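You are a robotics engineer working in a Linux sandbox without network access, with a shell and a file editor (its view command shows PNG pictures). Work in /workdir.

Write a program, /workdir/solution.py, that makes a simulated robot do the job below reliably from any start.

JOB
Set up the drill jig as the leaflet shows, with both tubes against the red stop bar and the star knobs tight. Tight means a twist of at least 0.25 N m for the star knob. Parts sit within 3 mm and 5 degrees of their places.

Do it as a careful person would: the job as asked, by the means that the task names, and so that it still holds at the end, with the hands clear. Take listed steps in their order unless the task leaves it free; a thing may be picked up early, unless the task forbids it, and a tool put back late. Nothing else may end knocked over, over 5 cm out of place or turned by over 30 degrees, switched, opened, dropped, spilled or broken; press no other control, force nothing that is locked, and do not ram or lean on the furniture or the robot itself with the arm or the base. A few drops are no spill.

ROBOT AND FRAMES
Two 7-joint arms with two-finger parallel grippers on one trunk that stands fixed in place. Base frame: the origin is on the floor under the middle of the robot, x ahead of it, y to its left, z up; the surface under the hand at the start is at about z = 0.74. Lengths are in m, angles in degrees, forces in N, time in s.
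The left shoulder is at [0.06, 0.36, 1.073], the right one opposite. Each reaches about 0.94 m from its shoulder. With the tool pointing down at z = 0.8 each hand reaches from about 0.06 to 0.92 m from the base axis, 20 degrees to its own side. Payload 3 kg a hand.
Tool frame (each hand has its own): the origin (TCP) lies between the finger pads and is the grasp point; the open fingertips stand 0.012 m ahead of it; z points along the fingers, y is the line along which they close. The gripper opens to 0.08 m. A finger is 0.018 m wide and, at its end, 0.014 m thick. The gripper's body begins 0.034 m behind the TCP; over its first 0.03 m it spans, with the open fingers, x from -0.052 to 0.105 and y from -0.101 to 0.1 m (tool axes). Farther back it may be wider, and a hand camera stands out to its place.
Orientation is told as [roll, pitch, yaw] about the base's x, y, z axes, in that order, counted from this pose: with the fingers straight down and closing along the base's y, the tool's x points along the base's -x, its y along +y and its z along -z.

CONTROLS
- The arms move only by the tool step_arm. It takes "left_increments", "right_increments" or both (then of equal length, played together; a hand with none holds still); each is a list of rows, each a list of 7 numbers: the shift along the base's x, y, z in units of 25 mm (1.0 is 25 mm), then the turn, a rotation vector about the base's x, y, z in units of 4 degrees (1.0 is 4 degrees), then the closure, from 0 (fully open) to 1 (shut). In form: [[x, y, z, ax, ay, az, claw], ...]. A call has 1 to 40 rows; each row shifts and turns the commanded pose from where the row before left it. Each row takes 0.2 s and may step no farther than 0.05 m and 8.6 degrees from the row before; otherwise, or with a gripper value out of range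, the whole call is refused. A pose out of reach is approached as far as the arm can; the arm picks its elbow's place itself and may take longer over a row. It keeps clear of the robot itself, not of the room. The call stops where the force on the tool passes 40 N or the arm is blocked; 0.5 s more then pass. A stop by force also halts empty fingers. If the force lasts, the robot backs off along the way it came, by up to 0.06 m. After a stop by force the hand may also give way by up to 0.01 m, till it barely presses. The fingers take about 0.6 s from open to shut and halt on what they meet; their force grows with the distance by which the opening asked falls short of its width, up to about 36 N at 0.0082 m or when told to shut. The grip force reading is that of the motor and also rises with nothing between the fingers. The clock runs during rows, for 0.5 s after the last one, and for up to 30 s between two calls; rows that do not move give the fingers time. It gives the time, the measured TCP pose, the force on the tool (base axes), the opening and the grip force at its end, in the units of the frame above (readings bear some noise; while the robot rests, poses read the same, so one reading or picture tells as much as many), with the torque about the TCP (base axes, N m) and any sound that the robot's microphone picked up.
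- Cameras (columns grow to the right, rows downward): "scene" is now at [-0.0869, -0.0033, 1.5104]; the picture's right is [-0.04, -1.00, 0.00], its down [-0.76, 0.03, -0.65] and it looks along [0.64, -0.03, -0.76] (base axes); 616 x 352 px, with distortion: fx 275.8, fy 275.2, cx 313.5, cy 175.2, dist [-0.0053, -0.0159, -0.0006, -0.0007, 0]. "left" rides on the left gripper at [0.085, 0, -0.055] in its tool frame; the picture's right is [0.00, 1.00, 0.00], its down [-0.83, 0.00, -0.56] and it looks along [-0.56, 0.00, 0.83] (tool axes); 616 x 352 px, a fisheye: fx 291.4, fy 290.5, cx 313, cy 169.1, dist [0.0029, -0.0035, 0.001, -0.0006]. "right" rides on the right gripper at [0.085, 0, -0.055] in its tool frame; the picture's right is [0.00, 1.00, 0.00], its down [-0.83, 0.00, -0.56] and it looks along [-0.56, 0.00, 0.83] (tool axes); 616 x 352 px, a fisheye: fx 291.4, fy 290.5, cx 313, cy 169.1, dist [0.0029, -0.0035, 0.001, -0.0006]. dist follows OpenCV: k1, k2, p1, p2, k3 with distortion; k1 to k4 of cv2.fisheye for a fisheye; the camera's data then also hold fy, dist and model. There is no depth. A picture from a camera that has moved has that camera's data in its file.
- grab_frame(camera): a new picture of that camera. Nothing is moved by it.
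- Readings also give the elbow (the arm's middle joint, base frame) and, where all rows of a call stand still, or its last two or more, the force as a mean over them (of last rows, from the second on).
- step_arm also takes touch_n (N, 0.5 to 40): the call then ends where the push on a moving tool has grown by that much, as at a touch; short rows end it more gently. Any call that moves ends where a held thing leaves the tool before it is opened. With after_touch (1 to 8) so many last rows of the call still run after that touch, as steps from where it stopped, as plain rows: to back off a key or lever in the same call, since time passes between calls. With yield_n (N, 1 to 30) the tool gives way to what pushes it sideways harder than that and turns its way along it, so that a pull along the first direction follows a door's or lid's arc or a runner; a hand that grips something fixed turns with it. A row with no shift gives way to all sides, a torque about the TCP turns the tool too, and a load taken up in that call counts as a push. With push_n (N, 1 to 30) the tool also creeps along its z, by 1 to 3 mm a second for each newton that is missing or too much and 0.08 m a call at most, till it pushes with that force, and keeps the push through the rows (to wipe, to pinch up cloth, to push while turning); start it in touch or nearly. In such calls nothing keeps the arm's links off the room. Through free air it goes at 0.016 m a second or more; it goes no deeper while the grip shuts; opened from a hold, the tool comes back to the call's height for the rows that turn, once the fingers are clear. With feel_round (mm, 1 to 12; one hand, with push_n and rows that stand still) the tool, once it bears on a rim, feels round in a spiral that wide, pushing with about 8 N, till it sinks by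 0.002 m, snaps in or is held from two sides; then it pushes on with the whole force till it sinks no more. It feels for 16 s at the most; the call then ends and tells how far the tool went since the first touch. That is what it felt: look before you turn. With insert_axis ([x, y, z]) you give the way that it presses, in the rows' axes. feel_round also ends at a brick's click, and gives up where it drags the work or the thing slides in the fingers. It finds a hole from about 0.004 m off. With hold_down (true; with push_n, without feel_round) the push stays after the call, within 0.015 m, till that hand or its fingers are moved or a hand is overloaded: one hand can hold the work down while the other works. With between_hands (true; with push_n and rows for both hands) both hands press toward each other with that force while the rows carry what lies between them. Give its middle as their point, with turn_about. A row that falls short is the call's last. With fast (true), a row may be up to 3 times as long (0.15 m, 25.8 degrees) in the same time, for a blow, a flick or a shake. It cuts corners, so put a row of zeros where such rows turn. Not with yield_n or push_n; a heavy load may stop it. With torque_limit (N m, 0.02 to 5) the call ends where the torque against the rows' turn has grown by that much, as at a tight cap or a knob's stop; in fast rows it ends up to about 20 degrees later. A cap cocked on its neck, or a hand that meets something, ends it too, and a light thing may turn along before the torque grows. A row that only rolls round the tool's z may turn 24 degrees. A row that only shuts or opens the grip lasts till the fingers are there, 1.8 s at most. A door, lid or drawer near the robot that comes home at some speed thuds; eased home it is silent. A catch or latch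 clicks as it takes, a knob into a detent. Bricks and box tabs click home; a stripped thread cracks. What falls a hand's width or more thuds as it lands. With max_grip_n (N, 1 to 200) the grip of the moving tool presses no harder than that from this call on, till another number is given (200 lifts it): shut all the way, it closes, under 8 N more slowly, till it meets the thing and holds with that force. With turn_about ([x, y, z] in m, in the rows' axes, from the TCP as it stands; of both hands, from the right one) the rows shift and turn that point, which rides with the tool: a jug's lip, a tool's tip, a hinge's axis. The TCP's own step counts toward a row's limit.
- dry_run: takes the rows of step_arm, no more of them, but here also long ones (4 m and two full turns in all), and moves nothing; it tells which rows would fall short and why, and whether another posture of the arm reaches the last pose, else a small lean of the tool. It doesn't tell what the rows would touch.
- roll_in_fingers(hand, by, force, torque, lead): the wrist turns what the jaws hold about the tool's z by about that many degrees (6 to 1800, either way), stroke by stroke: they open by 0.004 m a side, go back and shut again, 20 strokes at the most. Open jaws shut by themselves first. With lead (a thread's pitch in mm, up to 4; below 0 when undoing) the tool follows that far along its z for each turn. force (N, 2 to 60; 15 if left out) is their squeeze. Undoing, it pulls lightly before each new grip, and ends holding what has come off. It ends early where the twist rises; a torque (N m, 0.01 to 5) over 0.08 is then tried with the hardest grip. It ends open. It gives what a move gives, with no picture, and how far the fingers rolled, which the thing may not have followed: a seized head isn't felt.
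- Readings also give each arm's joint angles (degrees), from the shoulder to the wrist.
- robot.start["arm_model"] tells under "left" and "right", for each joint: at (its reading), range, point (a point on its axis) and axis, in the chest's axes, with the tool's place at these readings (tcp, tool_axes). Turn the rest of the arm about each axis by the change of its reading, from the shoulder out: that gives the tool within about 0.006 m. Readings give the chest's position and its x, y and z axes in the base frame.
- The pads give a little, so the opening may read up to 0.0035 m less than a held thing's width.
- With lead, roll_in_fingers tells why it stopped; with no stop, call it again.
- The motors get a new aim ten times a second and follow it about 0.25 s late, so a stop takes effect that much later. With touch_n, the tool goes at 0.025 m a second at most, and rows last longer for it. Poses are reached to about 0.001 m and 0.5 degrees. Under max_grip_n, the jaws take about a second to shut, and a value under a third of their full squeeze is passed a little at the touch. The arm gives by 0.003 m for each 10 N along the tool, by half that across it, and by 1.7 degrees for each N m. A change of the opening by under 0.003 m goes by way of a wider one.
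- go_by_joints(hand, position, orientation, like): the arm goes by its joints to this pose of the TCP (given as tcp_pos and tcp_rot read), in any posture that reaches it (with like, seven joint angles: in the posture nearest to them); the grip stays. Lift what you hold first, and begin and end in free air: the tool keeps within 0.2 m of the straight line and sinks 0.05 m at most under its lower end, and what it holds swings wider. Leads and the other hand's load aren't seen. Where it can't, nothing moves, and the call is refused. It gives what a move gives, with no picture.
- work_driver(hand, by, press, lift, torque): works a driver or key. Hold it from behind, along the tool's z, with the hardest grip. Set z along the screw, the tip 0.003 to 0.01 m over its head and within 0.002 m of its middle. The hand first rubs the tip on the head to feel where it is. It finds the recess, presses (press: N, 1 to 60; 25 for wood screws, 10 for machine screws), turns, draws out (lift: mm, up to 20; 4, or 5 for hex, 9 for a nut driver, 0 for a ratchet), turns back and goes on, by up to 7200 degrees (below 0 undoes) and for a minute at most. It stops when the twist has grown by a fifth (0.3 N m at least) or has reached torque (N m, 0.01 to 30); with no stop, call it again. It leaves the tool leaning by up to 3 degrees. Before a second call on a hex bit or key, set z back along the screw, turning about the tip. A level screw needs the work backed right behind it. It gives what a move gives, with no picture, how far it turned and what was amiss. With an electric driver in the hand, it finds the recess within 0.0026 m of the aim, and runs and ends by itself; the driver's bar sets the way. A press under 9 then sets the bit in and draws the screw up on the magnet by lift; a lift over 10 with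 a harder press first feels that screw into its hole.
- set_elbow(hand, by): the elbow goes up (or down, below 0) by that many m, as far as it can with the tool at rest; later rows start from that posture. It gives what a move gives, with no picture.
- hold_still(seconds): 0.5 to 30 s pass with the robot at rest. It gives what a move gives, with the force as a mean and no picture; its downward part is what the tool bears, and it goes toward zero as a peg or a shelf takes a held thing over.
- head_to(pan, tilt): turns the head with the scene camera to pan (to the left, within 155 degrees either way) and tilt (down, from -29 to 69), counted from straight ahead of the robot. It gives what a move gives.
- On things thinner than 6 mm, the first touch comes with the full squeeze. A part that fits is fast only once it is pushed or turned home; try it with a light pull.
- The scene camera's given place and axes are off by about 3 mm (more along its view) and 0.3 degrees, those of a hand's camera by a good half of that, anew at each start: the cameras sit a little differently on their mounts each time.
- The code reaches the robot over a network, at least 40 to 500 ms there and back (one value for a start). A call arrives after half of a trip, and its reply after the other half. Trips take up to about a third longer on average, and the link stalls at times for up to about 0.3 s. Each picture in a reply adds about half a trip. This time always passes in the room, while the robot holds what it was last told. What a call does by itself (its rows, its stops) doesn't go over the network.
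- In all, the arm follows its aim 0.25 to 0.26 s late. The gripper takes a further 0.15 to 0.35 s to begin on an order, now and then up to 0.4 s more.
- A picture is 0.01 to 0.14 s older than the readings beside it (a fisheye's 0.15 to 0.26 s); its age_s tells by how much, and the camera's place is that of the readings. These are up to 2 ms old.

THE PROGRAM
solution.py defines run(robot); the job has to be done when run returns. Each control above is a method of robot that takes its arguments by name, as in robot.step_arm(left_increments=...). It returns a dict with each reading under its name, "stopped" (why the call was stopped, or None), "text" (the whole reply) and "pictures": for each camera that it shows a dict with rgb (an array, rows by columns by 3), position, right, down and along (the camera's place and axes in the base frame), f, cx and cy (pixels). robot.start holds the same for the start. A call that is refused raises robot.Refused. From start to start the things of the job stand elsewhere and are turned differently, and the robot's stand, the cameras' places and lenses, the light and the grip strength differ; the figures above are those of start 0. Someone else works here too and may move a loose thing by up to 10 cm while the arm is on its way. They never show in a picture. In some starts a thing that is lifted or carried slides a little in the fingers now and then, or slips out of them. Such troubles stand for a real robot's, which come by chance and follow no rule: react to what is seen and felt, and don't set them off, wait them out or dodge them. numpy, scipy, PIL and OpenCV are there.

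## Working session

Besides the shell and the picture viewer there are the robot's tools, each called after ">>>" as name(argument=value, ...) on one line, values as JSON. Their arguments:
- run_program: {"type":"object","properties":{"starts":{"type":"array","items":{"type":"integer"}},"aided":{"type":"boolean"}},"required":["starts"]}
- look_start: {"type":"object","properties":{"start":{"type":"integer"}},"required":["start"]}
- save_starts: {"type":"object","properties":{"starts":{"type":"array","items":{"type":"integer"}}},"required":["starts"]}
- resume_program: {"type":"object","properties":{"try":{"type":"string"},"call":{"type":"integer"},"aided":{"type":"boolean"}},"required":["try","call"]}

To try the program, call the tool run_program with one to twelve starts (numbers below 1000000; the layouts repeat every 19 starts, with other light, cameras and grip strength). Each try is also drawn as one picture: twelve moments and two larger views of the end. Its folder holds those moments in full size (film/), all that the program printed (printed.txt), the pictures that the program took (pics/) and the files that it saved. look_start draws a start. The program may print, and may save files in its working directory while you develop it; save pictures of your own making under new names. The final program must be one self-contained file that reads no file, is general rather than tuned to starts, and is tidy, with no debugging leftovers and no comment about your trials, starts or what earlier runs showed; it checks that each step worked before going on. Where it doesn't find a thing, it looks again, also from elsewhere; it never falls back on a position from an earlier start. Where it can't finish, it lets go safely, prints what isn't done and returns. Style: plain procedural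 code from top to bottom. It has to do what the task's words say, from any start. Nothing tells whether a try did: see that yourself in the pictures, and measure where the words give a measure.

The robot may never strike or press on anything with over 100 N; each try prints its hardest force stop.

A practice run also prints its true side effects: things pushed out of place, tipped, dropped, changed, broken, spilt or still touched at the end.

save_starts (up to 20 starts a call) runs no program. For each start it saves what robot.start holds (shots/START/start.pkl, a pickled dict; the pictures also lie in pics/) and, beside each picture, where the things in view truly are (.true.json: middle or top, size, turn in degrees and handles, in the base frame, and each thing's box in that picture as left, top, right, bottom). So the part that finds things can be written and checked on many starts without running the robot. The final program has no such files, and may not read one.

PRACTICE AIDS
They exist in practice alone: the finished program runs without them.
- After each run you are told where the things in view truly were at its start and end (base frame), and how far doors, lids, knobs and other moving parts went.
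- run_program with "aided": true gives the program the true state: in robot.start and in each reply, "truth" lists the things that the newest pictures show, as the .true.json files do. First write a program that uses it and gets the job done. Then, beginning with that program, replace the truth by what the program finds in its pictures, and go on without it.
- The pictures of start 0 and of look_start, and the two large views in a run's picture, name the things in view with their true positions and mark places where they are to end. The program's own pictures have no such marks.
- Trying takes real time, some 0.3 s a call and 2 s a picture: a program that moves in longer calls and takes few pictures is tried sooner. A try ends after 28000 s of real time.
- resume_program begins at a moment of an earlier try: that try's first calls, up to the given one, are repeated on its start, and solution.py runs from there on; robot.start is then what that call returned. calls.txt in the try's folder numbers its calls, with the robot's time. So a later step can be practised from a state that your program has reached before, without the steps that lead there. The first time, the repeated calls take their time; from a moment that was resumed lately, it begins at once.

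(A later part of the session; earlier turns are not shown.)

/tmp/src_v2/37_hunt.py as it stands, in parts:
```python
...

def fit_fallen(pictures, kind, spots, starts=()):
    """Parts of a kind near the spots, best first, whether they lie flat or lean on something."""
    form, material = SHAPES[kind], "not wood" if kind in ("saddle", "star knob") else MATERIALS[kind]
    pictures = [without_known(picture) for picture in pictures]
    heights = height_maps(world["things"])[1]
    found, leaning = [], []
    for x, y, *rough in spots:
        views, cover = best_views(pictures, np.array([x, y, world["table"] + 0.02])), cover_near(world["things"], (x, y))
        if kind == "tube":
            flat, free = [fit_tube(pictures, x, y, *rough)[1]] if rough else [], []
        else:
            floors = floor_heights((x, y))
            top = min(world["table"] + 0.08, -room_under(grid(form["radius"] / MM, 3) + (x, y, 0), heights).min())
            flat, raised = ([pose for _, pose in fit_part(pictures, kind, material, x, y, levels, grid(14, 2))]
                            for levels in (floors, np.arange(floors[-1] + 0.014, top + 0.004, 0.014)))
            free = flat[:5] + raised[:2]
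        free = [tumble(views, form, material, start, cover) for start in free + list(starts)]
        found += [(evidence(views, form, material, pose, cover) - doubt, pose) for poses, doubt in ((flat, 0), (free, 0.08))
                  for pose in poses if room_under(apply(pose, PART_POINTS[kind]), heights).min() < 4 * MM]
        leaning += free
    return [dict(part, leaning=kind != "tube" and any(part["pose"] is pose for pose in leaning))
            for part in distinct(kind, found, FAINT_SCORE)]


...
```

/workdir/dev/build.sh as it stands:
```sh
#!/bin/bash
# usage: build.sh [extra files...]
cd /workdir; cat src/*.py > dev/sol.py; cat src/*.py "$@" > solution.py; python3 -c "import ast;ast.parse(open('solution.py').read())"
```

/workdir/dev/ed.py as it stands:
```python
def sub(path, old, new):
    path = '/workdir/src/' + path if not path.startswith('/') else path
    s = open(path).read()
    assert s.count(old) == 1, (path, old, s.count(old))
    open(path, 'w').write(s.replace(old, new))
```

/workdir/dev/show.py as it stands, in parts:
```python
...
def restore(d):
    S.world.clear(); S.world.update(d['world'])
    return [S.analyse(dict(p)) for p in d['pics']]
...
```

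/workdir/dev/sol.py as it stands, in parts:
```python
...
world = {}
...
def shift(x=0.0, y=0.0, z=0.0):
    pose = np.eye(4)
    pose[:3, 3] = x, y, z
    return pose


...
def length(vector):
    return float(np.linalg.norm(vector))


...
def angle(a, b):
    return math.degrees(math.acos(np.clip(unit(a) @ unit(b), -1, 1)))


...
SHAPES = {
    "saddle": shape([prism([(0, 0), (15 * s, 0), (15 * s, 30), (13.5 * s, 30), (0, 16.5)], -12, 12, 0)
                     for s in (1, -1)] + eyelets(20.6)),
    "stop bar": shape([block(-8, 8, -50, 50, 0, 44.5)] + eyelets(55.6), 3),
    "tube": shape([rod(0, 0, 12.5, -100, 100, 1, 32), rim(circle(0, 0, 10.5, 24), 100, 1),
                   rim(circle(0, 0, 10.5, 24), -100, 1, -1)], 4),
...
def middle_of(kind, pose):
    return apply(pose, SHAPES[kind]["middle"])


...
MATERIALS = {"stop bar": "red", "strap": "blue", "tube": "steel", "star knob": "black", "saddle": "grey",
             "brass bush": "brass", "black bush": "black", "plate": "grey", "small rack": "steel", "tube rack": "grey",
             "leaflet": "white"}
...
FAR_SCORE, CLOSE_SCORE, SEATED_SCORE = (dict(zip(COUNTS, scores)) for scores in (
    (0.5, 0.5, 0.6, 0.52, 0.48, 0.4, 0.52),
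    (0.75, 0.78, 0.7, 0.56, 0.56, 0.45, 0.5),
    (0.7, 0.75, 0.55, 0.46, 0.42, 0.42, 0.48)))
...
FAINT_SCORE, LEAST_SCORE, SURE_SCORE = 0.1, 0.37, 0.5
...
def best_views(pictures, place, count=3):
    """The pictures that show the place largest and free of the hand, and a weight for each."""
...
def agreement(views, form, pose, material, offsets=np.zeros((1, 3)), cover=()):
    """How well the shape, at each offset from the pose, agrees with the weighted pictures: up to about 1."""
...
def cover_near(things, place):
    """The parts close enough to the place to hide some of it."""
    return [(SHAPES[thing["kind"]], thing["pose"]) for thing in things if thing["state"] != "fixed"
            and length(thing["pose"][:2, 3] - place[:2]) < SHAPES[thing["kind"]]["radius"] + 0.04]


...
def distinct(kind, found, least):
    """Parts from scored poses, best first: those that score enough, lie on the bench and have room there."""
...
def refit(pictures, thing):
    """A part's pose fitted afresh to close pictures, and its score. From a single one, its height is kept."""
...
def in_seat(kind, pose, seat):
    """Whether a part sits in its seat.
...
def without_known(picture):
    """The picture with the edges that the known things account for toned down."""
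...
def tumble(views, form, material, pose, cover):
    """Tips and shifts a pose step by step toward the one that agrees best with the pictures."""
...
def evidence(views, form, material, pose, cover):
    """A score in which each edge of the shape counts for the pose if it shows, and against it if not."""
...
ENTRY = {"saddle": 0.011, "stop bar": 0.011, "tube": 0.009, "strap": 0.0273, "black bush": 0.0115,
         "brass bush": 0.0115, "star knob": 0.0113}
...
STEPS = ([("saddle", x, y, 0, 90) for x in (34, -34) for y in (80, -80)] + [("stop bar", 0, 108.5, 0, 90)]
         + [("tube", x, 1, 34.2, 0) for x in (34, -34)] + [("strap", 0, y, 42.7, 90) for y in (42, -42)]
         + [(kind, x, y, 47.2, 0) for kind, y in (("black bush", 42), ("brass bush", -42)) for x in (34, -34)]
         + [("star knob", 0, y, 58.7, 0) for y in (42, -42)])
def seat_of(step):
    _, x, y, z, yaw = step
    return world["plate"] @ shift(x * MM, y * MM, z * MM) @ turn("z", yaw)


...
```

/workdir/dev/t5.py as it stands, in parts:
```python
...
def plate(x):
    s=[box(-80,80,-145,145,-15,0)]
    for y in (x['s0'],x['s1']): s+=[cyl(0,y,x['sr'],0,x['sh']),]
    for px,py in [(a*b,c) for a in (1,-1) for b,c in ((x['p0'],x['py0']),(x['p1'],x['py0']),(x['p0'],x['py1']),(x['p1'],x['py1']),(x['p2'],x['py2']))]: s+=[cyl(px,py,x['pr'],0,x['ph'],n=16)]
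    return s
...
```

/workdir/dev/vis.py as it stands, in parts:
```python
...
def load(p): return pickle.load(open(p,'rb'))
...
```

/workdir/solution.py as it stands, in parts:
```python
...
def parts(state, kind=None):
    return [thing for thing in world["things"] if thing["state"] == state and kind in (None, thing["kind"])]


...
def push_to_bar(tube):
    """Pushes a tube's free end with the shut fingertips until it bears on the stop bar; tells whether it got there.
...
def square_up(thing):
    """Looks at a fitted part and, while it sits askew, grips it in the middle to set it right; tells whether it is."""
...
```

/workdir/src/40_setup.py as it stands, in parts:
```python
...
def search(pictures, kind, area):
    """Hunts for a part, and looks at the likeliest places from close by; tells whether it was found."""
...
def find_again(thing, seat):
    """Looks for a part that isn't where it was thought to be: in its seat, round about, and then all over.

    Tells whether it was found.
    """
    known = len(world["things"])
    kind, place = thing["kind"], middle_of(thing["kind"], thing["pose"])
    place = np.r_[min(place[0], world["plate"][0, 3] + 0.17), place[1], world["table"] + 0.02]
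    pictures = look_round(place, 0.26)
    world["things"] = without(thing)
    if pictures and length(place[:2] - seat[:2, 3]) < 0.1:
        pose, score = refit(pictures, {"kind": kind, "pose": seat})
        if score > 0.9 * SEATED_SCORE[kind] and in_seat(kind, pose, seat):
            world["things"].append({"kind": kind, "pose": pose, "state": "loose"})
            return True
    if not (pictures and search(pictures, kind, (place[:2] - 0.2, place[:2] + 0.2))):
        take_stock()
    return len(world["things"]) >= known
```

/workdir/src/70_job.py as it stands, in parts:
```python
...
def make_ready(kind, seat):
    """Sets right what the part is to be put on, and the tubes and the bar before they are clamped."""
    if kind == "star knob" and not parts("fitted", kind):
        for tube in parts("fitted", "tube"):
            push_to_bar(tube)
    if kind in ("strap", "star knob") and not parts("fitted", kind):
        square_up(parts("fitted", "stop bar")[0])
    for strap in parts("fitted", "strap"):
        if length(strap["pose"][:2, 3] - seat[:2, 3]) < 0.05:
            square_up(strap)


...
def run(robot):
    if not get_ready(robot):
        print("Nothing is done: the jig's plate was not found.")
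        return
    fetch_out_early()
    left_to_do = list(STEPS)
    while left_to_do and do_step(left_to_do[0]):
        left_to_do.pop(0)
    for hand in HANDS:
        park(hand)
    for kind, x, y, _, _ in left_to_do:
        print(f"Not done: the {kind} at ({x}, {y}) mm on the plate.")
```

```bash
cd /workdir && cat src/50_plan.py
```

```text
# ---------------------------------------------------------------------------- choosing a grasp

# Ways to grip a part, best first: the axis along which the fingers close, the part's width there,
# and where on the part the middle of the pads may go (x, y, z).
BUSH_GRIPS = (("x", 18.4, [(0, y, z) for y in (0, -4, 4) for z in (21.3, 18, 24.5, 14)]),
              ("x", 11.6, [(0, y, -0.5) for y in (0, -4, 4)] + [(0, 0, 2)]), ("z", 23, [(0, y, 11.5) for y in (0, -4, 4)]))
GRIPS = {"saddle": (("x", 24, [(0, 0, 13), (0, 0, 16)]),
                    ("y", 30, [(0, 0, 21.5), (0, 0, 26), (4, 0, 22), (-4, 0, 22)]),
                    ("y", 54.7, [(x, 0, 4) for x in (0, -3, 3)])),
         "stop bar": (("x", 16, [(0, y, 37.5) for y in (0, -10, 10, -25, 25)] + [(0, 0, 43), (0, 0, 18)]),
                      ("z", 44.5, [(x, y, 22.25) for y in (0, -20, 20) for x in (-5, 5)])),
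         "tube": (("x", 25, [(0, y, z) for z in (0, 3, 5) for y in (0, -20, 20, -40, 40, -60, 60)]),),
         "strap": (("x", 26, [(0, y, z) for z in (10.5, 13.5) for y in (0, -12, 12, -24, 24)] + [(0, 0, 3.5)]),
                   ("z", 12, [(x, 0, 10) for x in (0, -4, 4)])),
         "black bush": BUSH_GRIPS, "brass bush": BUSH_GRIPS,
         "star knob": (("x", 35, [(0, 0, 31), (0, 0, 35), (0, 0, 27)]),
                       ("x", 14, [(0, y, z) for z in (10, 5) for y in (0, -3, 3)]))}
CLOSING = {"x": np.eye(4), "y": turn("z", 90), "z": turn("y", 90) @ turn("x", 90)}
TILTS = sorted({*range(0, 360, 15), 5, 10, 22, 338, 350, 355})
PART_POINTS = {kind: skin(SHAPES[kind]["solids"], 5) for kind in COUNTS}
RELEASE_GAP = 0.0035


def grasps(kind, every):
    """Tool poses in the part's frame, each with a name, the width held and a cost: the plain one, or every one."""
    found = []
    for rank, (axis, width, places) in enumerate(GRIPS[kind]):
        for place, tilt in itertools.product(places, TILTS):
            pose = shift(*np.multiply(place, MM)) @ CLOSING[axis] @ turn("x", tilt) @ shift(z=PAD_CENTRE)
            cost = rank + 0.3 * (place != places[0]) + math.dist(place, places[0]) / 20 + 0.7 * bool(tilt)
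            found.append(((rank, place, tilt), pose @ turn("z", 90) @ DOWN, width * MM, cost))
    return found if every else found[:1]


def alike(kind, pose):
    """The poses that the part cannot be told from; of round parts, some that suit a grasp."""
    if kind == "tube":
        level = pose @ turn("y", math.degrees(math.atan2(pose[2, 0], pose[2, 2])))
        level = level if level[2, 2] > 0.5 else pose
        return [level @ turn("z", yaw) @ turn("y", roll) for yaw in (0, 180) for roll in (0, -8, 8, -18, 18, -30, 30)]
    if kind in ROUND and abs(pose[2, 2]) < 0.9:
        level = pose @ turn("z", math.degrees(math.atan2(-pose[2, 0], pose[2, 1])))
        return [level @ turn("z", yaw + roll) for yaw in (0, 180) for roll in (0, -15, 15)]
    return [pose @ turn("z", yaw) for yaw in range(0, 360, 15 if kind in ROUND else 180)]


def has_room(kind, pose, maps):
    return room_under(apply(pose, PART_POINTS[kind]), maps[1]).min() > -3 * MM


def askew(kind, pose, maps):
    """The poses into which a long part is swung when the fingers close on it at a slant."""
    poses = []
    for sign in (1, -1) if kind in ("saddle", "stop bar", "strap") else ():
        for degrees in range(10, 51, 10):
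            if not has_room(kind, turned(kind, pose, sign * degrees), maps):
                break
            poses += alike(kind, turned(kind, pose, sign * degrees))
    return poses


def approach_width(tool, width, maps, maps_without):
    """The opening with which to come down on a part that stands in the first maps, and the clearance."""
    best = (-1, width)
    shut = min(8, clearance(tool, width, maps_without))
    for wider in np.minimum(0.08, width + np.array([20, 14, 9, 30, 42, 56]) * MM):
        if best[0] < shut:
            best = max(best, (min(shut, clearance(tool, wider, maps)), wider), key=lambda item: item[0])
    return best[::-1]


def holds(poses, choices, maps_without, maps=None):
    """For each hand and grasp, the cheapest way to hold a part at one of the poses.

    With maps that hold the part too, it is to be picked up there; otherwise it is to be let go there.
    """
    options = []
    for pose, (name, grasp, width, cost) in itertools.product(poses, choices):
        tool = pose @ grasp
        if tool[2, 2] > -0.25 or abs(tool[2, 1]) > 0.6:
            continue
        if maps is None:
            wider, clear = width + 2 * RELEASE_GAP, clearance(tool, width + 2 * RELEASE_GAP, maps_without)
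        else:
            wider, clear = approach_width(tool, width, maps, maps_without)
        if clear >= 2:
            cost += 4 * ramp(clear, 8, 0) ** 2 + angle(tool[:3, 2], (0, 0, -1)) / 40 + 20 * ramp(wider - width, 0.02, 1)
            options.append({"name": name, "tool": tool, "part": pose, "grasp": grasp, "width": width,
                            "opening": wider, "cost": cost})
    best = {}
    for hand in HANDS if options else ():
        tools = np.array([option["tool"] for option in options])
        rough = np.round(np.c_[tools[:, :3, 3] / 0.02, tools[:, :3, :2].reshape(-1, 6) / 0.05])
        _, first, which = np.unique(rough, axis=0, return_index=True, return_inverse=True)
        angles, strain = postures(hand, tools[first])
        strain += [trouble(hand, tool) for tool in tools[first]]
        for option, i in zip(options, which.ravel()):
            cost = option["cost"] + strain[i]
            if cost < best.get((hand, *option["name"]), {"cost": 30})["cost"]:
                best[(hand, *option["name"])] = dict(option, hand=hand, angles=angles[i], cost=cost)
    return best


def trouble(hand, tool):
    """The cost of reaching across to the other arm's side, and of having failed at such a pose before."""
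    cost = 25 * ramp(-SIDE[hand] * tool[1, 3], 0.1, 0.4) ** 2
    for who, pose in world["failures"]:
        if who == hand and length(pose[:3, 3] - tool[:3, 3]) < 0.03:
            cost += 1 + 3 * (length(turn_between(pose, tool)) < 25)
    return cost


def pair_up(picks, puts, extra=0.0):
    """The cheapest way to pick and put with one hand and one grasp, as (cost, pick, put)."""
    pairs = [(picks[key]["cost"] + puts[key]["cost"] + extra, picks[key], puts[key]) for key in picks if key in puts]
    return min(pairs, key=lambda pair: pair[0], default=(np.inf, None, None))


def free_spots(kind, maps):
    """A place on the bare bench for each hand, in easy reach and far from other things."""
    room = cv2.distanceTransform((maps[0] < world["table"] + MM).astype(np.uint8), cv2.DIST_L2, 5) * CELL
    places = places_of(np.dstack(np.indices(room.shape)))
    room = np.minimum(room, from_edge(places) - 0.05)
    spots = []
    for hand in HANDS:
        far = np.linalg.norm(places - (0.52, 0.2 * SIDE[hand]), axis=-1)
        merit = np.minimum(room, SHAPES[kind]["radius"] + 0.06) - 0.2 * far - (room < SHAPES[kind]["radius"] + 0.01)
        spots.append(shift(*places[np.unravel_index(merit.argmax(), merit.shape)], world["table"]))
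    return spots


def resting_holds(kind, choices, maps):
    """The ways to set a part down at a free spot: for each, which way up it lies and the holds there."""
    return [(lie, holds(alike(kind, spot @ turn("z", yaw) @ rest)[::3 if kind in ROUND else 1], choices, maps))
            for spot in free_spots(kind, maps) for lie, (rest, repeat, _) in enumerate(LIES[kind])
            for yaw in range(0, repeat, 60)]


def with_slack(stop, most):
    """More holds for setting a part down: those in which it is let go at a slant, to drop flat."""
    more = {}
    for slack in sorted(range(-most, most + 1, 15), key=abs, reverse=True):
        for (*name, tilt), hold in stop.items():
            more[(*name, (tilt + slack) % 360)] = dict(hold, cost=hold["cost"] + abs(slack) / 10)
    return more


def ways_to_move(thing, goal, every, detours):
    """Moves for a loose part, as (cost, thing, pick, put, whether that is its goal).

    On a detour the part is set down at a free spot, perhaps another way up, to be gripped afresh.
    """
    kind, maps = thing["kind"], height_maps(without(thing))
    choices = grasps(kind, every)
    picks = holds(alike(kind, thing["pose"]), choices, maps, world["maps"])
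    puts = holds(alike(kind, goal), choices, maps)
    if kind == "star knob":
        puts = {key: put for key, put in puts.items() if key[1] == key[-1] == 0}
    found = [] if thing.get("leaning") else [pair_up(picks, puts) + (True,)]
    if detours:
        slanting = holds(askew(kind, thing["pose"], maps), choices, maps, world["maps"])
        stops = resting_holds(kind, choices, maps)
        drops = [with_slack(stop, LIES[kind][lie][2]) for lie, stop in stops]
        onward = [pair_up(stop, puts)[0] for _, stop in stops]
        for _ in range(2):
            onward = [min([direct] + [pair_up(stop, drop, 4 + rest)[0] for drop, rest in zip(drops, onward)])
                      for (_, stop), direct in zip(stops, onward)]
        for drop, rest in zip(drops, onward):
            found += [pair_up(picks, drop, 6 + rest) + (False,), pair_up(slanting, drop, 8 + rest) + (False,)]
    return [(cost, thing, pick, put, last) for cost, pick, put, last in found if np.isfinite(cost)]


def ways_to_grip(thing, others):
    """Every hold with which the part can be lifted from among the other things."""
    kind, maps = thing["kind"], height_maps(others)
    poses = alike(kind, thing["pose"]) + askew(kind, thing["pose"], maps)
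    return holds(poses, grasps(kind, True), maps, height_maps(others + [thing]))


def ways_aside(thing, extra=0.0):
    """Moves that take a loose part to a free spot."""
    picks = ways_to_grip(thing, without(thing))
    stops = resting_holds(thing["kind"], grasps(thing["kind"], True), world["maps"]) if picks else ()
    pairs = [pair_up(picks, stop, extra + 2 * lie) for lie, stop in stops]
    return [(cost, thing, pick, put, False) for cost, pick, put in pairs if pick]


def cheapest(moves):
    return min(moves, key=lambda move: move[0], default=None)


def plan(kind, goal):
    """The next move toward getting a part of this kind to the goal, or None."""
    world["maps"] = height_maps(world["things"])
    found = []
    for every, detours, good in ((False, False, 3), (True, False, 10), (True, True, np.inf)):
        for thing in parts("loose", kind):
            if not any(move[0] < min(good, 1.5 + 2 * every) for move in found):
                found += ways_to_move(thing, goal, every, detours)
        if any(move[0] < good for move in found):
            return cheapest(found)
    for thing in parts("loose", kind):
        if not thing.get("moved"):
            found += ways_aside(thing)
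        if not found and ways_to_grip(thing, parts("fixed") + parts("fitted")):
            for other in parts("loose"):
                gap = min(length(other["pose"][:2, 3] - pose[:2, 3]) for pose in (thing["pose"], goal))
                gap -= SHAPES[other["kind"]]["radius"]
                if other["kind"] != kind and gap < 0.11 and not other.get("moved"):
                    found += ways_aside(other, 200 * gap)
    return cheapest(found)


def crowding(points, heights):
    """How closely a part with these points is hemmed in once it has dropped onto what is under it."""
    points = points - (0, 0, max(0, room_under(points, heights).min()))
    around = (points[::len(points) // 40, None] + grid(36, 12)).reshape(-1, 3)
    around[:, 2] = points[:, 2].min() + 2 * MM
    return (-room_under(around, heights)).clip(0, 0.03).mean() / MM


def way_to_sweep(thing):
    """A stroke of the shut fingertips that brings a part into the open: as a hold, with its sinking and its way.

    The fingertips either push the part from behind or press on its top and drag it.
    """
    maps, points = height_maps(without(thing)), apply(thing["pose"], PART_POINTS[thing["kind"]])
    middle, tips = middle_of(thing["kind"], thing["pose"]), hand_points(0)[:len(FINGER_POINTS)]
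    caught = np.sum(room_under(points, maps[0]) < -3 * MM)
    strokes = []
    for yaw in range(0, 360, 15):
        way = turn("z", yaw)[:3, 0]
        for far in np.arange(5, 71, 5) * MM:
            if np.sum(room_under(points + far * way, maps[0]) < -3 * MM) > caught + 2:
                break
            if far > 12 * MM:
                end = middle + far * way
                strokes.append((crowding(points + far * way, maps[0]) + 40 * length(end[:2] - (0.5, 0)) ** 3 + 10 * far, yaw, far))
    for _, yaw, far in sorted(strokes)[:60]:
        way, local = turn("z", yaw)[:3, 0], apply(turn("z", -yaw), points - middle)
        top = middle[2] + local[np.abs(local[:, :2]).max(1) < 9 * MM, 2].max()
        behind = local[np.abs(local[:, 1]) < 12 * MM, 0].min() - 5 * MM
        choices = []
        for twist, tilt in itertools.product(range(0, 360, 45), (0, -20, 20, -35, 35)):
            attitude = turn("z", twist) @ turn("y", tilt) @ DOWN
            tip = apply(attitude, tips[tips[:, 2] > FINGERTIP - MM])
            lowest = tip[tip[:, 2] < tip[:, 2].min() + MM].mean(0)
            starts = [(np.r_[middle[:2], top + 6 * MM] - lowest, 7 * MM, far)]
            starts += [(np.r_[middle[:2] + (behind - ((tip - lowest) @ way).max()) * way[:2], height] - lowest, 0, far + 5 * MM)
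                       for height in np.arange(points[:, 2].min() + 4 * MM, top - 3 * MM, 5 * MM)]
            for place, sink, stroke in starts:
                tool = placed_at(attitude, place)
                if all(clearance(shift(*(s * stroke * way - (0, 0, sink))) @ tool, 0, maps) >= 2 for s in np.linspace(0, 1, 5)):
                    cost = 1.5 if sink else 100 * (place[2] + lowest[2] - points[:, 2].min())
                    choices.append(((len(choices), sink, *stroke * way), tool, 0, cost))
        options = holds([np.eye(4)], choices, world["maps"])
        if options:
            hold = min(options.values(), key=lambda hold: hold["cost"])
            return dict(hold, opening=0), hold["name"][1], np.array(hold["name"][2:])
    return None
```

```bash
cd /workdir && ls runs/024_*/hunt_*.pkl runs/022_*/hunt_*.pkl runs/021_*/hunt_*.pkl 2>/dev/null | wc -l; cat dev/show.py | head -40; cat dev/odd.sh; cat dev/t36.py; grep -n "hunt" runs/024_start71/log.txt | head -20 | cut -c1-220
```

```text
64
"""show.py out.png file.pkl ... : draws the fitted pose on saved pictures"""
import sys, pickle, numpy as np, cv2
from vis import tile
import sol as S
def restore(d):
    S.world.clear(); S.world.update(d['world'])
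    return [S.analyse(dict(p)) for p in d['pics']]
def draw(p, items, scale=1.5):
    im = cv2.resize(np.ascontiguousarray(p['rgb'][:, :, ::-1]), None, fx=scale, fy=scale, interpolation=cv2.INTER_CUBIC)
    for kind, pose, col in items:
        _, px, _, _ = S.seen_edges(p, S.SHAPES[kind], pose)
        for u, v in px:
            cv2.circle(im, (int((u + .5) * scale), int((v + .5) * scale)), 1, col, -1)
    return im
if __name__ == '__main__':
    ims = []
    for f in sys.argv[2:]:
        d = pickle.load(open(f, 'rb'))
        for p in restore(d):
            items = [(d['thing']['kind'], d['pose'], (0, 255, 0))] if 'thing' in d else [(t['kind'], t['pose'], (0, 255, 0)) for t in d.get('found', [])]
            im = draw(p, items); cv2.putText(im, f.split('/')[-1] + ' %.2f' % d.get('score', 0), (5, 18), 0, 0.6, (0, 255, 255), 2); ims.append(im)
    cv2.imwrite(sys.argv[1], tile(ims, 2))
#!/bin/bash
# odd.sh run-folder... : the unusual lines of the logs
for d in "$@"; do echo "== $d"; grep -n "passed its limit\|blocked\|left the tool\|REFUSED\|pick_up  -> None\|plan  -> None\|SOUND\|take_stock $\|missing {'\|Traceback\|hunt\|DROPPED\|TRUE \[\|find_parts\|GLIDE\|END" $d/log.txt | cut -c1-${W:-170} | head -${N:-40}; done
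import sys, glob, pickle, numpy as np, re
for run in [r for a in sys.argv[1:] for r in sorted(glob.glob(a))]:
    fs = sorted(glob.glob(run + '/refit_*.pkl'), key=lambda f: int(re.search(r'(\d+)\.pkl', f)[1]))
    seen = {}
    for f in fs[-3:]:
        d = pickle.load(open(f, 'rb')); plate = d['world']['plate']
        true = np.array([round((plate[0,3]-0.02)/0.05)*0.05+0.02, round(plate[1,3]/0.05)*0.05, 0.756])
        for t in d['truth']:
            c = np.round((np.array(t['centre']) - true) * 1000).astype(int)
            if abs(c[0]) < 60 and abs(c[1]) < 130 and t['name'].split()[-1] in ('bar', 'saddle', 'strap', 'tube'): seen[(t['name'].split()[-1], round(c[0] / 20), round(c[1] / 20))] = '%s%s t%s' % (t['name'].split()[-1][:3], c.tolist(), t['tilt'] if 'tube' not in t['name'] else '')
    print(run.split('/')[-1], ' '.join(v.replace(' ', '') for k, v in sorted(seen.items())))
89:  [209 369s] hunt saddle TRUE [-107, 534, 0] tilt 0 | 0.89/0.9/0
90:  [221 400s] hunt close saddle TRUE [-107, 534, 0] tilt 0 | 0.88/0.8/0
273:  [607 1084s] hunt star knob TRUE [-6, 39, 81] tilt 28 | 
275:   [650 1165s] hunt star knob TRUE [-6, 39, 81] tilt 28 | 0.36/554.3/37L  0.26/632.3/68  0.21/603.4/67L
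276:   [663 1220s] hunt close star knob TRUE [-6, 39, 81] tilt 28 | 0.33/554.3/81L
277:   [675 1246s] hunt close star knob TRUE [-6, 39, 81] tilt 28 | 
278:   [687 1279s] hunt close star knob TRUE [-6, 39, 81] tilt 28 | 
279:   [730 1345s] hunt star knob TRUE [-6, 39, 81] tilt 28 | 0.23/548.6/37L  0.20/598.5/46L  0.17/602.7/67L
280:   [743 1400s] hunt close star knob TRUE [-6, 39, 81] tilt 28 | 
281:   [751 1419s] hunt close star knob TRUE [-6, 39, 81] tilt 28 | 0.12/586.8/21L
282:   [763 1450s] hunt close star knob TRUE [-6, 39, 81] tilt 28 | 
283:   [810 1522s] hunt star knob TRUE [-6, 39, 81] tilt 28 | 0.39/544.0/43L  0.36/499.3/47L  0.36/526.4/47L
284:   [823 1583s] hunt close star knob TRUE [-6, 39, 81] tilt 28 | 
285:   [835 1616s] hunt close star knob TRUE [-6, 39, 81] tilt 28 | 0.15/503.4/96L
286:   [847 1650s] hunt close star knob TRUE [-6, 39, 81] tilt 28 | 
```

```bash
cd /workdir/dev && cat > t39.py <<'E'
import sys, glob, pickle, time, numpy as np, cv2
from sol import *
import sol as S
from show import restore
def perch(pics, kind, seat, tone):
    pp = [without_known(p) for p in pics] if tone else pics
    form = SHAPES[kind]; material = "not wood" if kind in ("saddle", "star knob") else MATERIALS[kind]
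    views, cover = best_views(pp, seat[:3, 3]), cover_near(world['things'], seat[:2, 3])
    if not views[0]: return []
    out = []
    for h in (0.4, 1):
        pose = tumble(views, form, material, shift(z=h * ENTRY[kind]) @ seat, cover)
        out.append((evidence(views, form, material, pose, cover), agreement(views, form, pose, material, cover=cover)[0], pose))
    return out
for f in sorted(glob.glob('../runs/02[1-4]_*/hunt_*.pkl')):
    d = pickle.load(open(f, 'rb'))
    if len(d['pics']) > 3: continue
    pics = restore(d); kind = d['kind']
    done = [t for t in world['things'] if t['state'] == 'fitted']
    if len(done) >= len(STEPS): continue
    step = STEPS[len(done)]
    if step[0] != kind: continue
    seat = seat_of(step)
    mid = (np.array(d['area'][0]) + d['area'][1]) / 2
    if length(mid - seat[:2, 3]) > 0.1 or kind == 'tube': continue
    near = [t for t in d['truth'] if kind.split()[-1] in t['name'].split()[-1]]
    tr = min(near, key=lambda t: length(np.array(t['centre']) - middle_of(kind, seat))) if near else None
    print(f[8:], kind, 'true off', np.round((np.array(tr['centre']) - middle_of(kind, seat)) * 1000) if tr else None, tr and tr['tilt'],
          [('%.2f %.2f %.0f/%d' % (e, a, length(middle_of(kind, p) - (tr['centre'] if tr else 0)) * 1000, angle(p[:3, 2], (0, 0, 1)))) for e, a, p in perch(pics, kind, seat, False)])
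E
OMP_NUM_THREADS=1 python3 t39.py
```

```text
022_start39/hunt_122.pkl saddle true off [-54.  51.   0.] 0 ['-0.07 0.25 74/20', '-0.07 0.25 74/19']
022_start39/hunt_490.pkl strap true off [ 74. -12. -28.] 42 ['-0.27 0.03 71/26', '-0.27 0.04 78/32']
022_start39/hunt_804.pkl brass bush true off [ 30. -19. -50.] 90 ['0.00 0.00 44/19', '0.09 0.05 51/38']
022_start43/hunt_127.pkl saddle true off [-2.  5. -0.] 0 ['0.68 0.54 3/0', '0.67 0.54 3/1']
022_start43/hunt_198.pkl saddle true off [22. 11. -3.] 90 ['-0.04 0.26 32/33', '-0.04 0.26 32/33']
022_start43/hunt_252.pkl saddle true off [22. 11. -3.] 90 ['-0.08 0.25 33/30', '-0.08 0.25 33/29']
022_start45/hunt_156.pkl saddle true off [30. 19. -3.] 90 ['-0.03 0.26 34/32', '-0.10 0.25 41/15']
022_start48/hunt_273.pkl stop bar true off [-13.  47. -18.] 114 ['0.05 0.23 43/18', '0.06 0.23 45/22']
022_start48/hunt_320.pkl stop bar true off [-14.  67. -30.] 90 ['0.01 0.08 64/46', '-0.10 0.07 73/42']
022_start49/hunt_221.pkl saddle true off [69.  1. -0.] 0 ['-0.06 0.24 69/19', '-0.04 0.25 69/17']
023_start39/hunt_1076.pkl brass bush true off [  1.  -0. -48.] 0 ['0.10 0.15 38/27', '-0.01 0.00 35/11']
023_start39/hunt_1239.pkl brass bush true off [ -0.   1. -25.] 0 ['0.00 0.00 9/15', '0.00 0.00 12/21']
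024_start62/hunt_483.pkl brass bush true off [ 0. -2.  0.] 0 ['0.95 0.75 2/3', '0.26 0.30 15/15']
024_start71/hunt_607.pkl star knob true off [-6. -3.  4.] 28 ['0.80 0.66 2/30', '0.80 0.66 2/30']
024_start72/hunt_410.pkl black bush true off [1. 2. 0.] 0 ['0.89 0.87 2/8', '0.92 0.86 1/4']
```

```bash
cd /workdir/dev && cat ed.py && python3 - <<'E'
from ed import sub
sub('37_hunt.py', '''def fit_fallen(pictures, kind, spots, starts=()):
    """Parts of a kind near the spots, best first, whether they lie flat or lean on something."""
    form, material = SHAPES[kind], "not wood" if kind in ("saddle", "star knob") else MATERIALS[kind]
''', '''def fallen_material(kind):
    return "not wood" if kind in ("saddle", "star knob") else MATERIALS[kind]


def fit_at_seat(pictures, kind, seat):
    """A part that sits in its seat or has caught on top of it, or None."""
    pose, score = refit(pictures, {"kind": kind, "pose": seat})
    if score > 0.9 * SEATED_SCORE[kind] and in_seat(kind, pose, seat):
        return {"kind": kind, "pose": pose, "state": "loose"}
    form, material = SHAPES[kind], fallen_material(kind)
    views, cover = best_views(pictures, seat[:3, 3]), cover_near(world["things"], seat[:2, 3])
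    rises = (0.4, 1) if views[0] and kind != "tube" else ()
    poses = [tumble(views, form, material, shift(z=rise * ENTRY[kind]) @ seat, cover) for rise in rises]
    caught = distinct(kind, [(evidence(views, form, material, pose, cover), pose) for pose in poses], SURE_SCORE)
    return dict(caught[0], leaning=True, fallen=True) if caught else None


def fit_fallen(pictures, kind, spots, starts=()):
    """Parts of a kind near the spots, best first, whether they lie flat or lean on something."""
    form, material = SHAPES[kind], fallen_material(kind)
''')
sub('40_setup.py', '''    if pictures and length(place[:2] - seat[:2, 3]) < 0.1:
        pose, score = refit(pictures, {"kind": kind, "pose": seat})
        if score > 0.9 * SEATED_SCORE[kind] and in_seat(kind, pose, seat):
            world["things"].append({"kind": kind, "pose": pose, "state": "loose"})
            return True
    if not (pictures and search(pictures, kind, (place[:2] - 0.2, place[:2] + 0.2))):
''', '''    part = pictures and length(place[:2] - seat[:2, 3]) < 0.1 and fit_at_seat(pictures, kind, seat)
    if part:
        world["things"].append(part)
    elif not (pictures and search(pictures, kind, (place[:2] - 0.2, place[:2] + 0.2))):
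''')
E
cd .. && cat src/30_arm.py src/25_room.py
```

```text
def sub(path, old, new):
    path = '/workdir/src/' + path if not path.startswith('/') else path
    s = open(path).read()
    assert s.count(old) == 1, (path, old, s.count(old))
    open(path, 'w').write(s.replace(old, new))
# ---------------------------------------------------------------------------- readings and simple moves

def order(control, **arguments):
    """Calls one of the robot's controls and keeps its readings. A refusal counts as a stop."""
    try:
        reply = getattr(world["robot"], control)(**arguments)
    except world["robot"].Refused as refusal:
        return {"stopped": f"refused: {refusal}"}
    if "left_tcp_pos" in reply:
        world["reading"] = reply
    return reply


def tool_pose(hand):
    pose = shift(*world["reading"][hand + "_tcp_pos"])
    pose[:3, :3] = Rotation.from_euler("xyz", world["reading"][hand + "_tcp_rot"], degrees=True).as_matrix()
    return pose @ DOWN


def opening(hand):
    return world["reading"][hand + "_opening"]


def joints(hand):
    return np.array(world["reading"][hand + "_joint angles"])


def take_picture(camera):
    return develop(order("grab_frame", camera=camera)["pictures"][camera], camera)


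def row(hand, move=(0, 0, 0), rotation=(0, 0, 0)):
    return [float(v) for v in (*np.divide(move, 0.025), *np.divide(rotation, 4), world["claw"][hand])]


def rows_through(hand, poses, stride=0.04):
    rows, here = [], tool_pose(hand)
    for pose in poses:
        move, rotation = pose[:3, 3] - here[:3, 3], turn_between(here, pose)
        count = max(1, math.ceil(length(move) / stride), math.ceil(length(rotation) / 8))
        rows += [row(hand, move / count, rotation / count)] * count
        here = pose
    return rows


def play(hand, rows, **options):
    """Runs the rows; returns why they were stopped, or None."""
    for first in range(0, len(rows), 40):
        stopped = order("step_arm", **{hand + "_increments": rows[first:first + 40]}, **options)["stopped"]
        if stopped:
            return stopped
    return None


def arrived(hand, pose, within=6 * MM):
    here = tool_pose(hand)
    return length(here[:3, 3] - pose[:3, 3]) < within and length(turn_between(here, pose)) < 3


def glide(hand, *poses, stride=0.04, rest=0, **options):
    """Moves in straight lines through the poses; tells whether the last one was reached."""
    for _ in range(2):
        if play(hand, rows_through(hand, poses, stride) + [row(hand)] * rest, **options):
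            return False
        if arrived(hand, poses[-1]):
            return True
        if length(tool_pose(hand)[:3, 3] - poses[-1][:3, 3]) > 0.02:
            break
        poses = poses[-1:]
    return False


def settle(hand, pose, within=0.6 * MM, tries=5):
    """Takes out the millimetre or two by which a move misses its aim."""
    for _ in range(tries):
        here = tool_pose(hand)
        miss, twist = pose[:3, 3] - here[:3, 3], turn_between(here, pose)
        if length(miss[:2]) < within and abs(miss[2]) < 2 * within and length(twist) < 0.6:
            break
        if length(miss) > 0.01 or length(twist) > 5 or play(hand, [row(hand, 0.7 * miss, 0.7 * twist)]):
            break


def set_opening(hand, width):
    world["claw"][hand] = float(np.clip(1 - width / 0.08, 0, 1))
    if abs(opening(hand) - width) > MM:
        play(hand, [row(hand)] * 2)


def in_reach(hand, *poses):
    rows, here = [], tool_pose(hand)
    for pose in poses:
        rows.append(row(hand, pose[:3, 3] - here[:3, 3], turn_between(here, pose)))
        here = pose
    return "every row is in reach" in order("dry_run", **{hand + "_increments": rows})


# ---------------------------------------------------------------------------- the arm's postures

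def arm_chain(hand, angles):
    """For rows of joint angles: the tool's axes and place, and each joint's axis and place."""
    arm = world["arms"][hand]
    rotation, offset = np.tile(np.eye(3), (len(angles), 1, 1)), np.zeros((len(angles), 3)) + world["chest"]
    axes, points = [], []
    for axis, point, change in zip(unit(np.array(arm["axis"])), arm["point"], np.radians(angles - arm["at"]).T):
        axes.append(rotation @ axis)
        points.append(rotation @ point + offset)
        cross = np.cross(np.eye(3), axis)
        rotation = rotation @ (np.eye(3) + np.sin(change)[:, None, None] * cross
                               + (1 - np.cos(change))[:, None, None] * (cross @ cross))
        offset = points[-1] - rotation @ point
    return (rotation @ np.transpose(arm["tool_axes"]), rotation @ arm["tcp"] + offset,
            np.stack(axes, 1), np.stack(points, 1))


def reach_from(hand, poses, angles):
    """Bends each row of joint angles toward its pose; returns them and what they miss in metres."""
    low, high = np.transpose(world["arms"][hand]["range"])
    angles, misses = angles.copy(), np.ones(len(angles))
    for _ in range(30):
        busy = misses > 0.2 * MM
        if not busy.any():
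            break
        rotation, place, axes, points = arm_chain(hand, angles[busy])
        twist = Rotation.from_matrix(poses[busy, :3, :3] @ rotation.transpose(0, 2, 1)).as_rotvec()
        miss = np.c_[poses[busy, :3, 3] - place, 0.2 * twist]
        gains = np.concatenate([np.cross(axes, place[:, None] - points), 0.2 * axes], 2)
        gains *= np.where((angles[busy] <= low + 3) | (angles[busy] >= high - 3), 0.2, 1)[..., None]
        step = gains @ np.linalg.solve(gains.transpose(0, 2, 1) @ gains + 2e-4 * np.eye(6), miss[..., None])
        step = np.degrees(step[..., 0])
        step /= np.maximum(1, np.abs(step).max(1, keepdims=True) / 25)
        angles[busy], misses[busy] = np.clip(angles[busy] + step, low + 3, high - 3), np.linalg.norm(miss, axis=1)
    return angles, misses


def postures(hand, poses):
    """The easiest joint angles for each pose, and their strain (infinite when out of reach)."""
    poses = np.array(poses)
    arm = world["arms"][hand]
    low, high = np.transpose(arm["range"])
    shoulder = np.array(arm["point"][0]) + world["chest"]
    away = poses[:, :3, 3] - shoulder
    bearing = np.degrees(np.arctan2(away[:, 1], away[:, 0])) * arm["axis"][0][2]
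    seeds = []
    for swing in (0, -50, 50):
        seed = np.tile([0.0, 15, swing, 125, 0, 40, (low[6] + high[6]) / 2], (len(poses), 1))
        seed[:, 0] = bearing - swing
        rotation, _, axes, _ = arm_chain(hand, seed)
        twist = Rotation.from_matrix(poses[:, :3, :3] @ rotation.transpose(0, 2, 1)).as_rotvec(degrees=True)
        seed[:, 6] = np.clip(seed[:, 6] + np.sum(twist * axes[:, 6], 1), low[6] + 10, high[6] - 10)
        seeds.append(seed)
    angles, miss = reach_from(hand, np.tile(poses, (len(seeds), 1, 1)), np.vstack(seeds))
    rotation, place, _, points = arm_chain(hand, angles)
    room = np.minimum(angles - low, high - angles)
    stretch = np.linalg.norm(points[:, 4] - shoulder, axis=1)
    strain = (3 * (ramp(room, 25, 3) ** 2).sum(1) + 3 * ramp(stretch, 0.69, 0.72) ** 2
              + (angles[:, 2] / 70) ** 2 + (angles[:, 4] / 80) ** 2)
    wrist_room = np.minimum(*[room_under(p, world["maps"][-1]) for p in (points[:, 4], (points[:, 4] + points[:, 3]) / 2)])
    strain[(miss > MM) | (stretch > 0.714) | (wrist_room < 0.07)] = np.inf
    strain, angles = strain.reshape(len(seeds), -1), angles.reshape(len(seeds), -1, 7)
    best, each = strain.argmin(0), np.arange(len(poses))
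    return angles[best, each], strain[best, each]


def swing_to(hand, pose, like):
    """Goes to the pose by the joints, in a posture like the given one."""
    angles = reach_from(hand, pose[None], like[None])[0][0]
    aim = pose @ DOWN
    order("go_by_joints", hand=hand, position=aim[:3, 3].tolist(), like=angles.tolist(),
          orientation=Rotation.from_matrix(aim[:3, :3]).as_euler("xyz", degrees=True).tolist())
    return arrived(hand, pose)


def staging(pose, height):
    """The pose raised to the height and drawn back from the leaflet, where the hand can swing freely."""
    x, y, z = pose[:3, 3]
    return placed_at(pose, (min(x, world["plate"][0, 3] + 0.04), y, max(z, height)))


def withdraw(hand, height):
    here = tool_pose(hand)
    stage = staging(here, height)
    if not arrived(hand, stage):
        glide(hand, placed_at(here, (*here[:2, 3], stage[2, 3])), stage)


def go_to(hand, pose, like=None):
    """Takes the hand to the pose by a way above everything on the bench."""
    if like is None:
        angles, strain = postures(hand, [pose])
        if not np.isfinite(strain[0]):
            return False
        like = angles[0]
    make_way(hand)
    height = world["table"] + 0.2
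    withdraw(hand, height)
    stage = staging(pose, height)
    return swing_to(hand, stage, like) and glide(hand, placed_at(pose, (*pose[:2, 3], stage[2, 3])), pose, rest=3)


def park(hand):
    home = placed_at(DOWN, (0.42, 0.5 * SIDE[hand], 1.06))
    if not arrived(hand, home, 0.03):
        withdraw(hand, world["table"] + 0.24)
        if not swing_to(hand, home, postures(hand, [home])[0][0]):
            glide(hand, home)


def make_way(hand):
    park("right" if hand == "left" else "left")


def viewing(place, distance, attitude):
    """The tool pose with that attitude whose camera looks at the place from the distance."""
    return placed_at(attitude, place - attitude[:3, :3] @ (CAMERA_PLACE + distance * CAMERA_VIEW))


def look_at(hand, place, distance, attitude):
    """A picture of the place, in a list, with the tool as near to the attitude as reach and room allow."""
    outward = heading(place - np.array(world["arms"][hand]["point"][0]) - world["chest"])
    poses, costs = [], []
    set_opening(hand, 0.08)
    for lean, yaw, nearer in itertools.product((0, 12, 24, 36, -12), (0, -25, 25, -60, 60, -110, 110, 180), (1, 0.85)):
        leaning = turn("z", outward) @ turn("y", -lean) @ turn("z", yaw - outward) @ attitude
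        poses.append(viewing(place, distance * nearer, leaning))
        costs.append(abs(lean) / 20 + math.sqrt(abs(yaw) / 30) + 5 * (1 - nearer))
    angles, strain = postures(hand, poses)
    costs = costs + strain + [np.inf if clearance(pose, opening(hand), world["maps"]) < 8 else 0 for pose in poses]
    for i in np.argsort(costs)[:3]:
        if np.isfinite(costs[i]) and go_to(hand, poses[i], angles[i]):
            return [take_picture(hand)]
    return []


# ---------------------------------------------------------------------------- room for the hand

MARGINS = (0, 2, 4, 6, 8, 12)
BODY_POINTS = np.vstack([skin(HAND_BODY[:3], 7), skin(HAND_BODY[3:], 14)])
FINGER_POINTS = skin(fingers(0.02), 4)


def cells_of(points):
    """Row and column of each point in the maps of heights."""
    corner = world["plate"][:2, 3] - (0.45, 0.8)
    return np.clip(np.round((points[..., :2] - corner) / CELL).astype(int), 0, (499, 799))


def places_of(cells):
    return world["plate"][:2, 3] - (0.45, 0.8) + cells * CELL


def height_maps(things):
    """How high the things reach over each cell of the bench, once for each margin round them."""
    heights = np.full((500, 800), world["table"], np.float32)
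    heights[cells_of(world["plate"][:3, 3] + BINS_BEHIND)[0]:] += BINS_HEIGHT
    for thing in things:
        pose = thing["pose"]
        for solid in SHAPES[thing["kind"]]["solids"]:
            span = cells_of(apply(pose, solid["corners"]))
            box = tuple(slice(low, high + 1) for low, high in zip(span.min(0), span.max(0)))
            normals = solid["normals"] @ pose[:3, :3].T
            room = solid["offsets"] + normals @ pose[:3, 3] - places_of(np.dstack(np.mgrid[box])) @ normals[:, :2].T
            slope = np.where(np.abs(normals[:, 2]) < 1e-6, 1e-6, normals[:, 2])
            top, bottom = (room / slope)[..., slope > 0].min(-1), (room / slope)[..., slope < 0].max(-1)
            heights[box] = np.maximum(heights[box], np.where(top > bottom, top, 0))
    return [cv2.dilate(heights, cv2.getStructuringElement(cv2.MORPH_ELLIPSE, (margin + 1,) * 2)) for margin in MARGINS]


def room_under(points, heights):
    rows, columns = cells_of(points).T
    return points[:, 2] - heights[rows, columns]


def hand_points(width):
    spread = FINGER_POINTS + np.sign(FINGER_POINTS) * (0, width / 2 - 0.01, 0)
    return np.vstack([spread, BODY_POINTS])


def clearance(pose, width, maps):
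    """By how many millimetres sideways the hand, so far open, clears the things; below zero where it meets one."""
    points = apply(pose, hand_points(width))
    lowest = points[:, 2] - np.where(np.arange(len(points)) < len(FINGER_POINTS), 1, 3) * MM
    rows, columns = cells_of(points).T
    clear = -1
    for margin, heights in zip(MARGINS, maps):
        if (lowest < heights[rows, columns]).any():
            break
        clear = margin
    return clear
```

```bash
cd /workdir/dev && python3 - <<'E'
from ed import sub
sub('70_job.py', '''        for tube in parts("fitted", "tube"):
            push_to_bar(tube)
    if kind in ("strap", "star knob") and not parts("fitted", kind):
        square_up(parts("fitted", "stop bar")[0])
    for strap in parts("fitted", "strap"):
        if length(strap["pose"][:2, 3] - seat[:2, 3]) < 0.05:
            square_up(strap)
''', '''        for tube in parts("fitted", "tube"):
            tube["doubtful"] = not push_to_bar(tube)
    bars = parts("fitted", "stop bar") if kind in ("strap", "star knob") and not parts("fitted", kind) else []
    straps = [strap for strap in parts("fitted", "strap") if length(strap["pose"][:2, 3] - seat[:2, 3]) < 0.05]
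    for thing in bars + straps:
        thing["doubtful"] = not square_up(thing)
''')
sub('70_job.py', '''        print(f"Not done: the {kind} at ({x}, {y}) mm on the plate.")
''', '''        print(f"Not done: the {kind} at ({x}, {y}) mm on the plate.")
    for thing in parts("fitted"):
        if thing.get("doubtful"):
            print(f"Not sure: a {thing['kind']} is fitted, but may be off its place.")
''')
E
cd .. && dev/build.sh dev/trace.py && python3 -c "import ast;ast.parse(open('solution.py').read())"; df -h /workdir | tail -1; du -sh runs
```

```text
/dev/vda        252G   10G   72G  13% /
8.6G	runs
```

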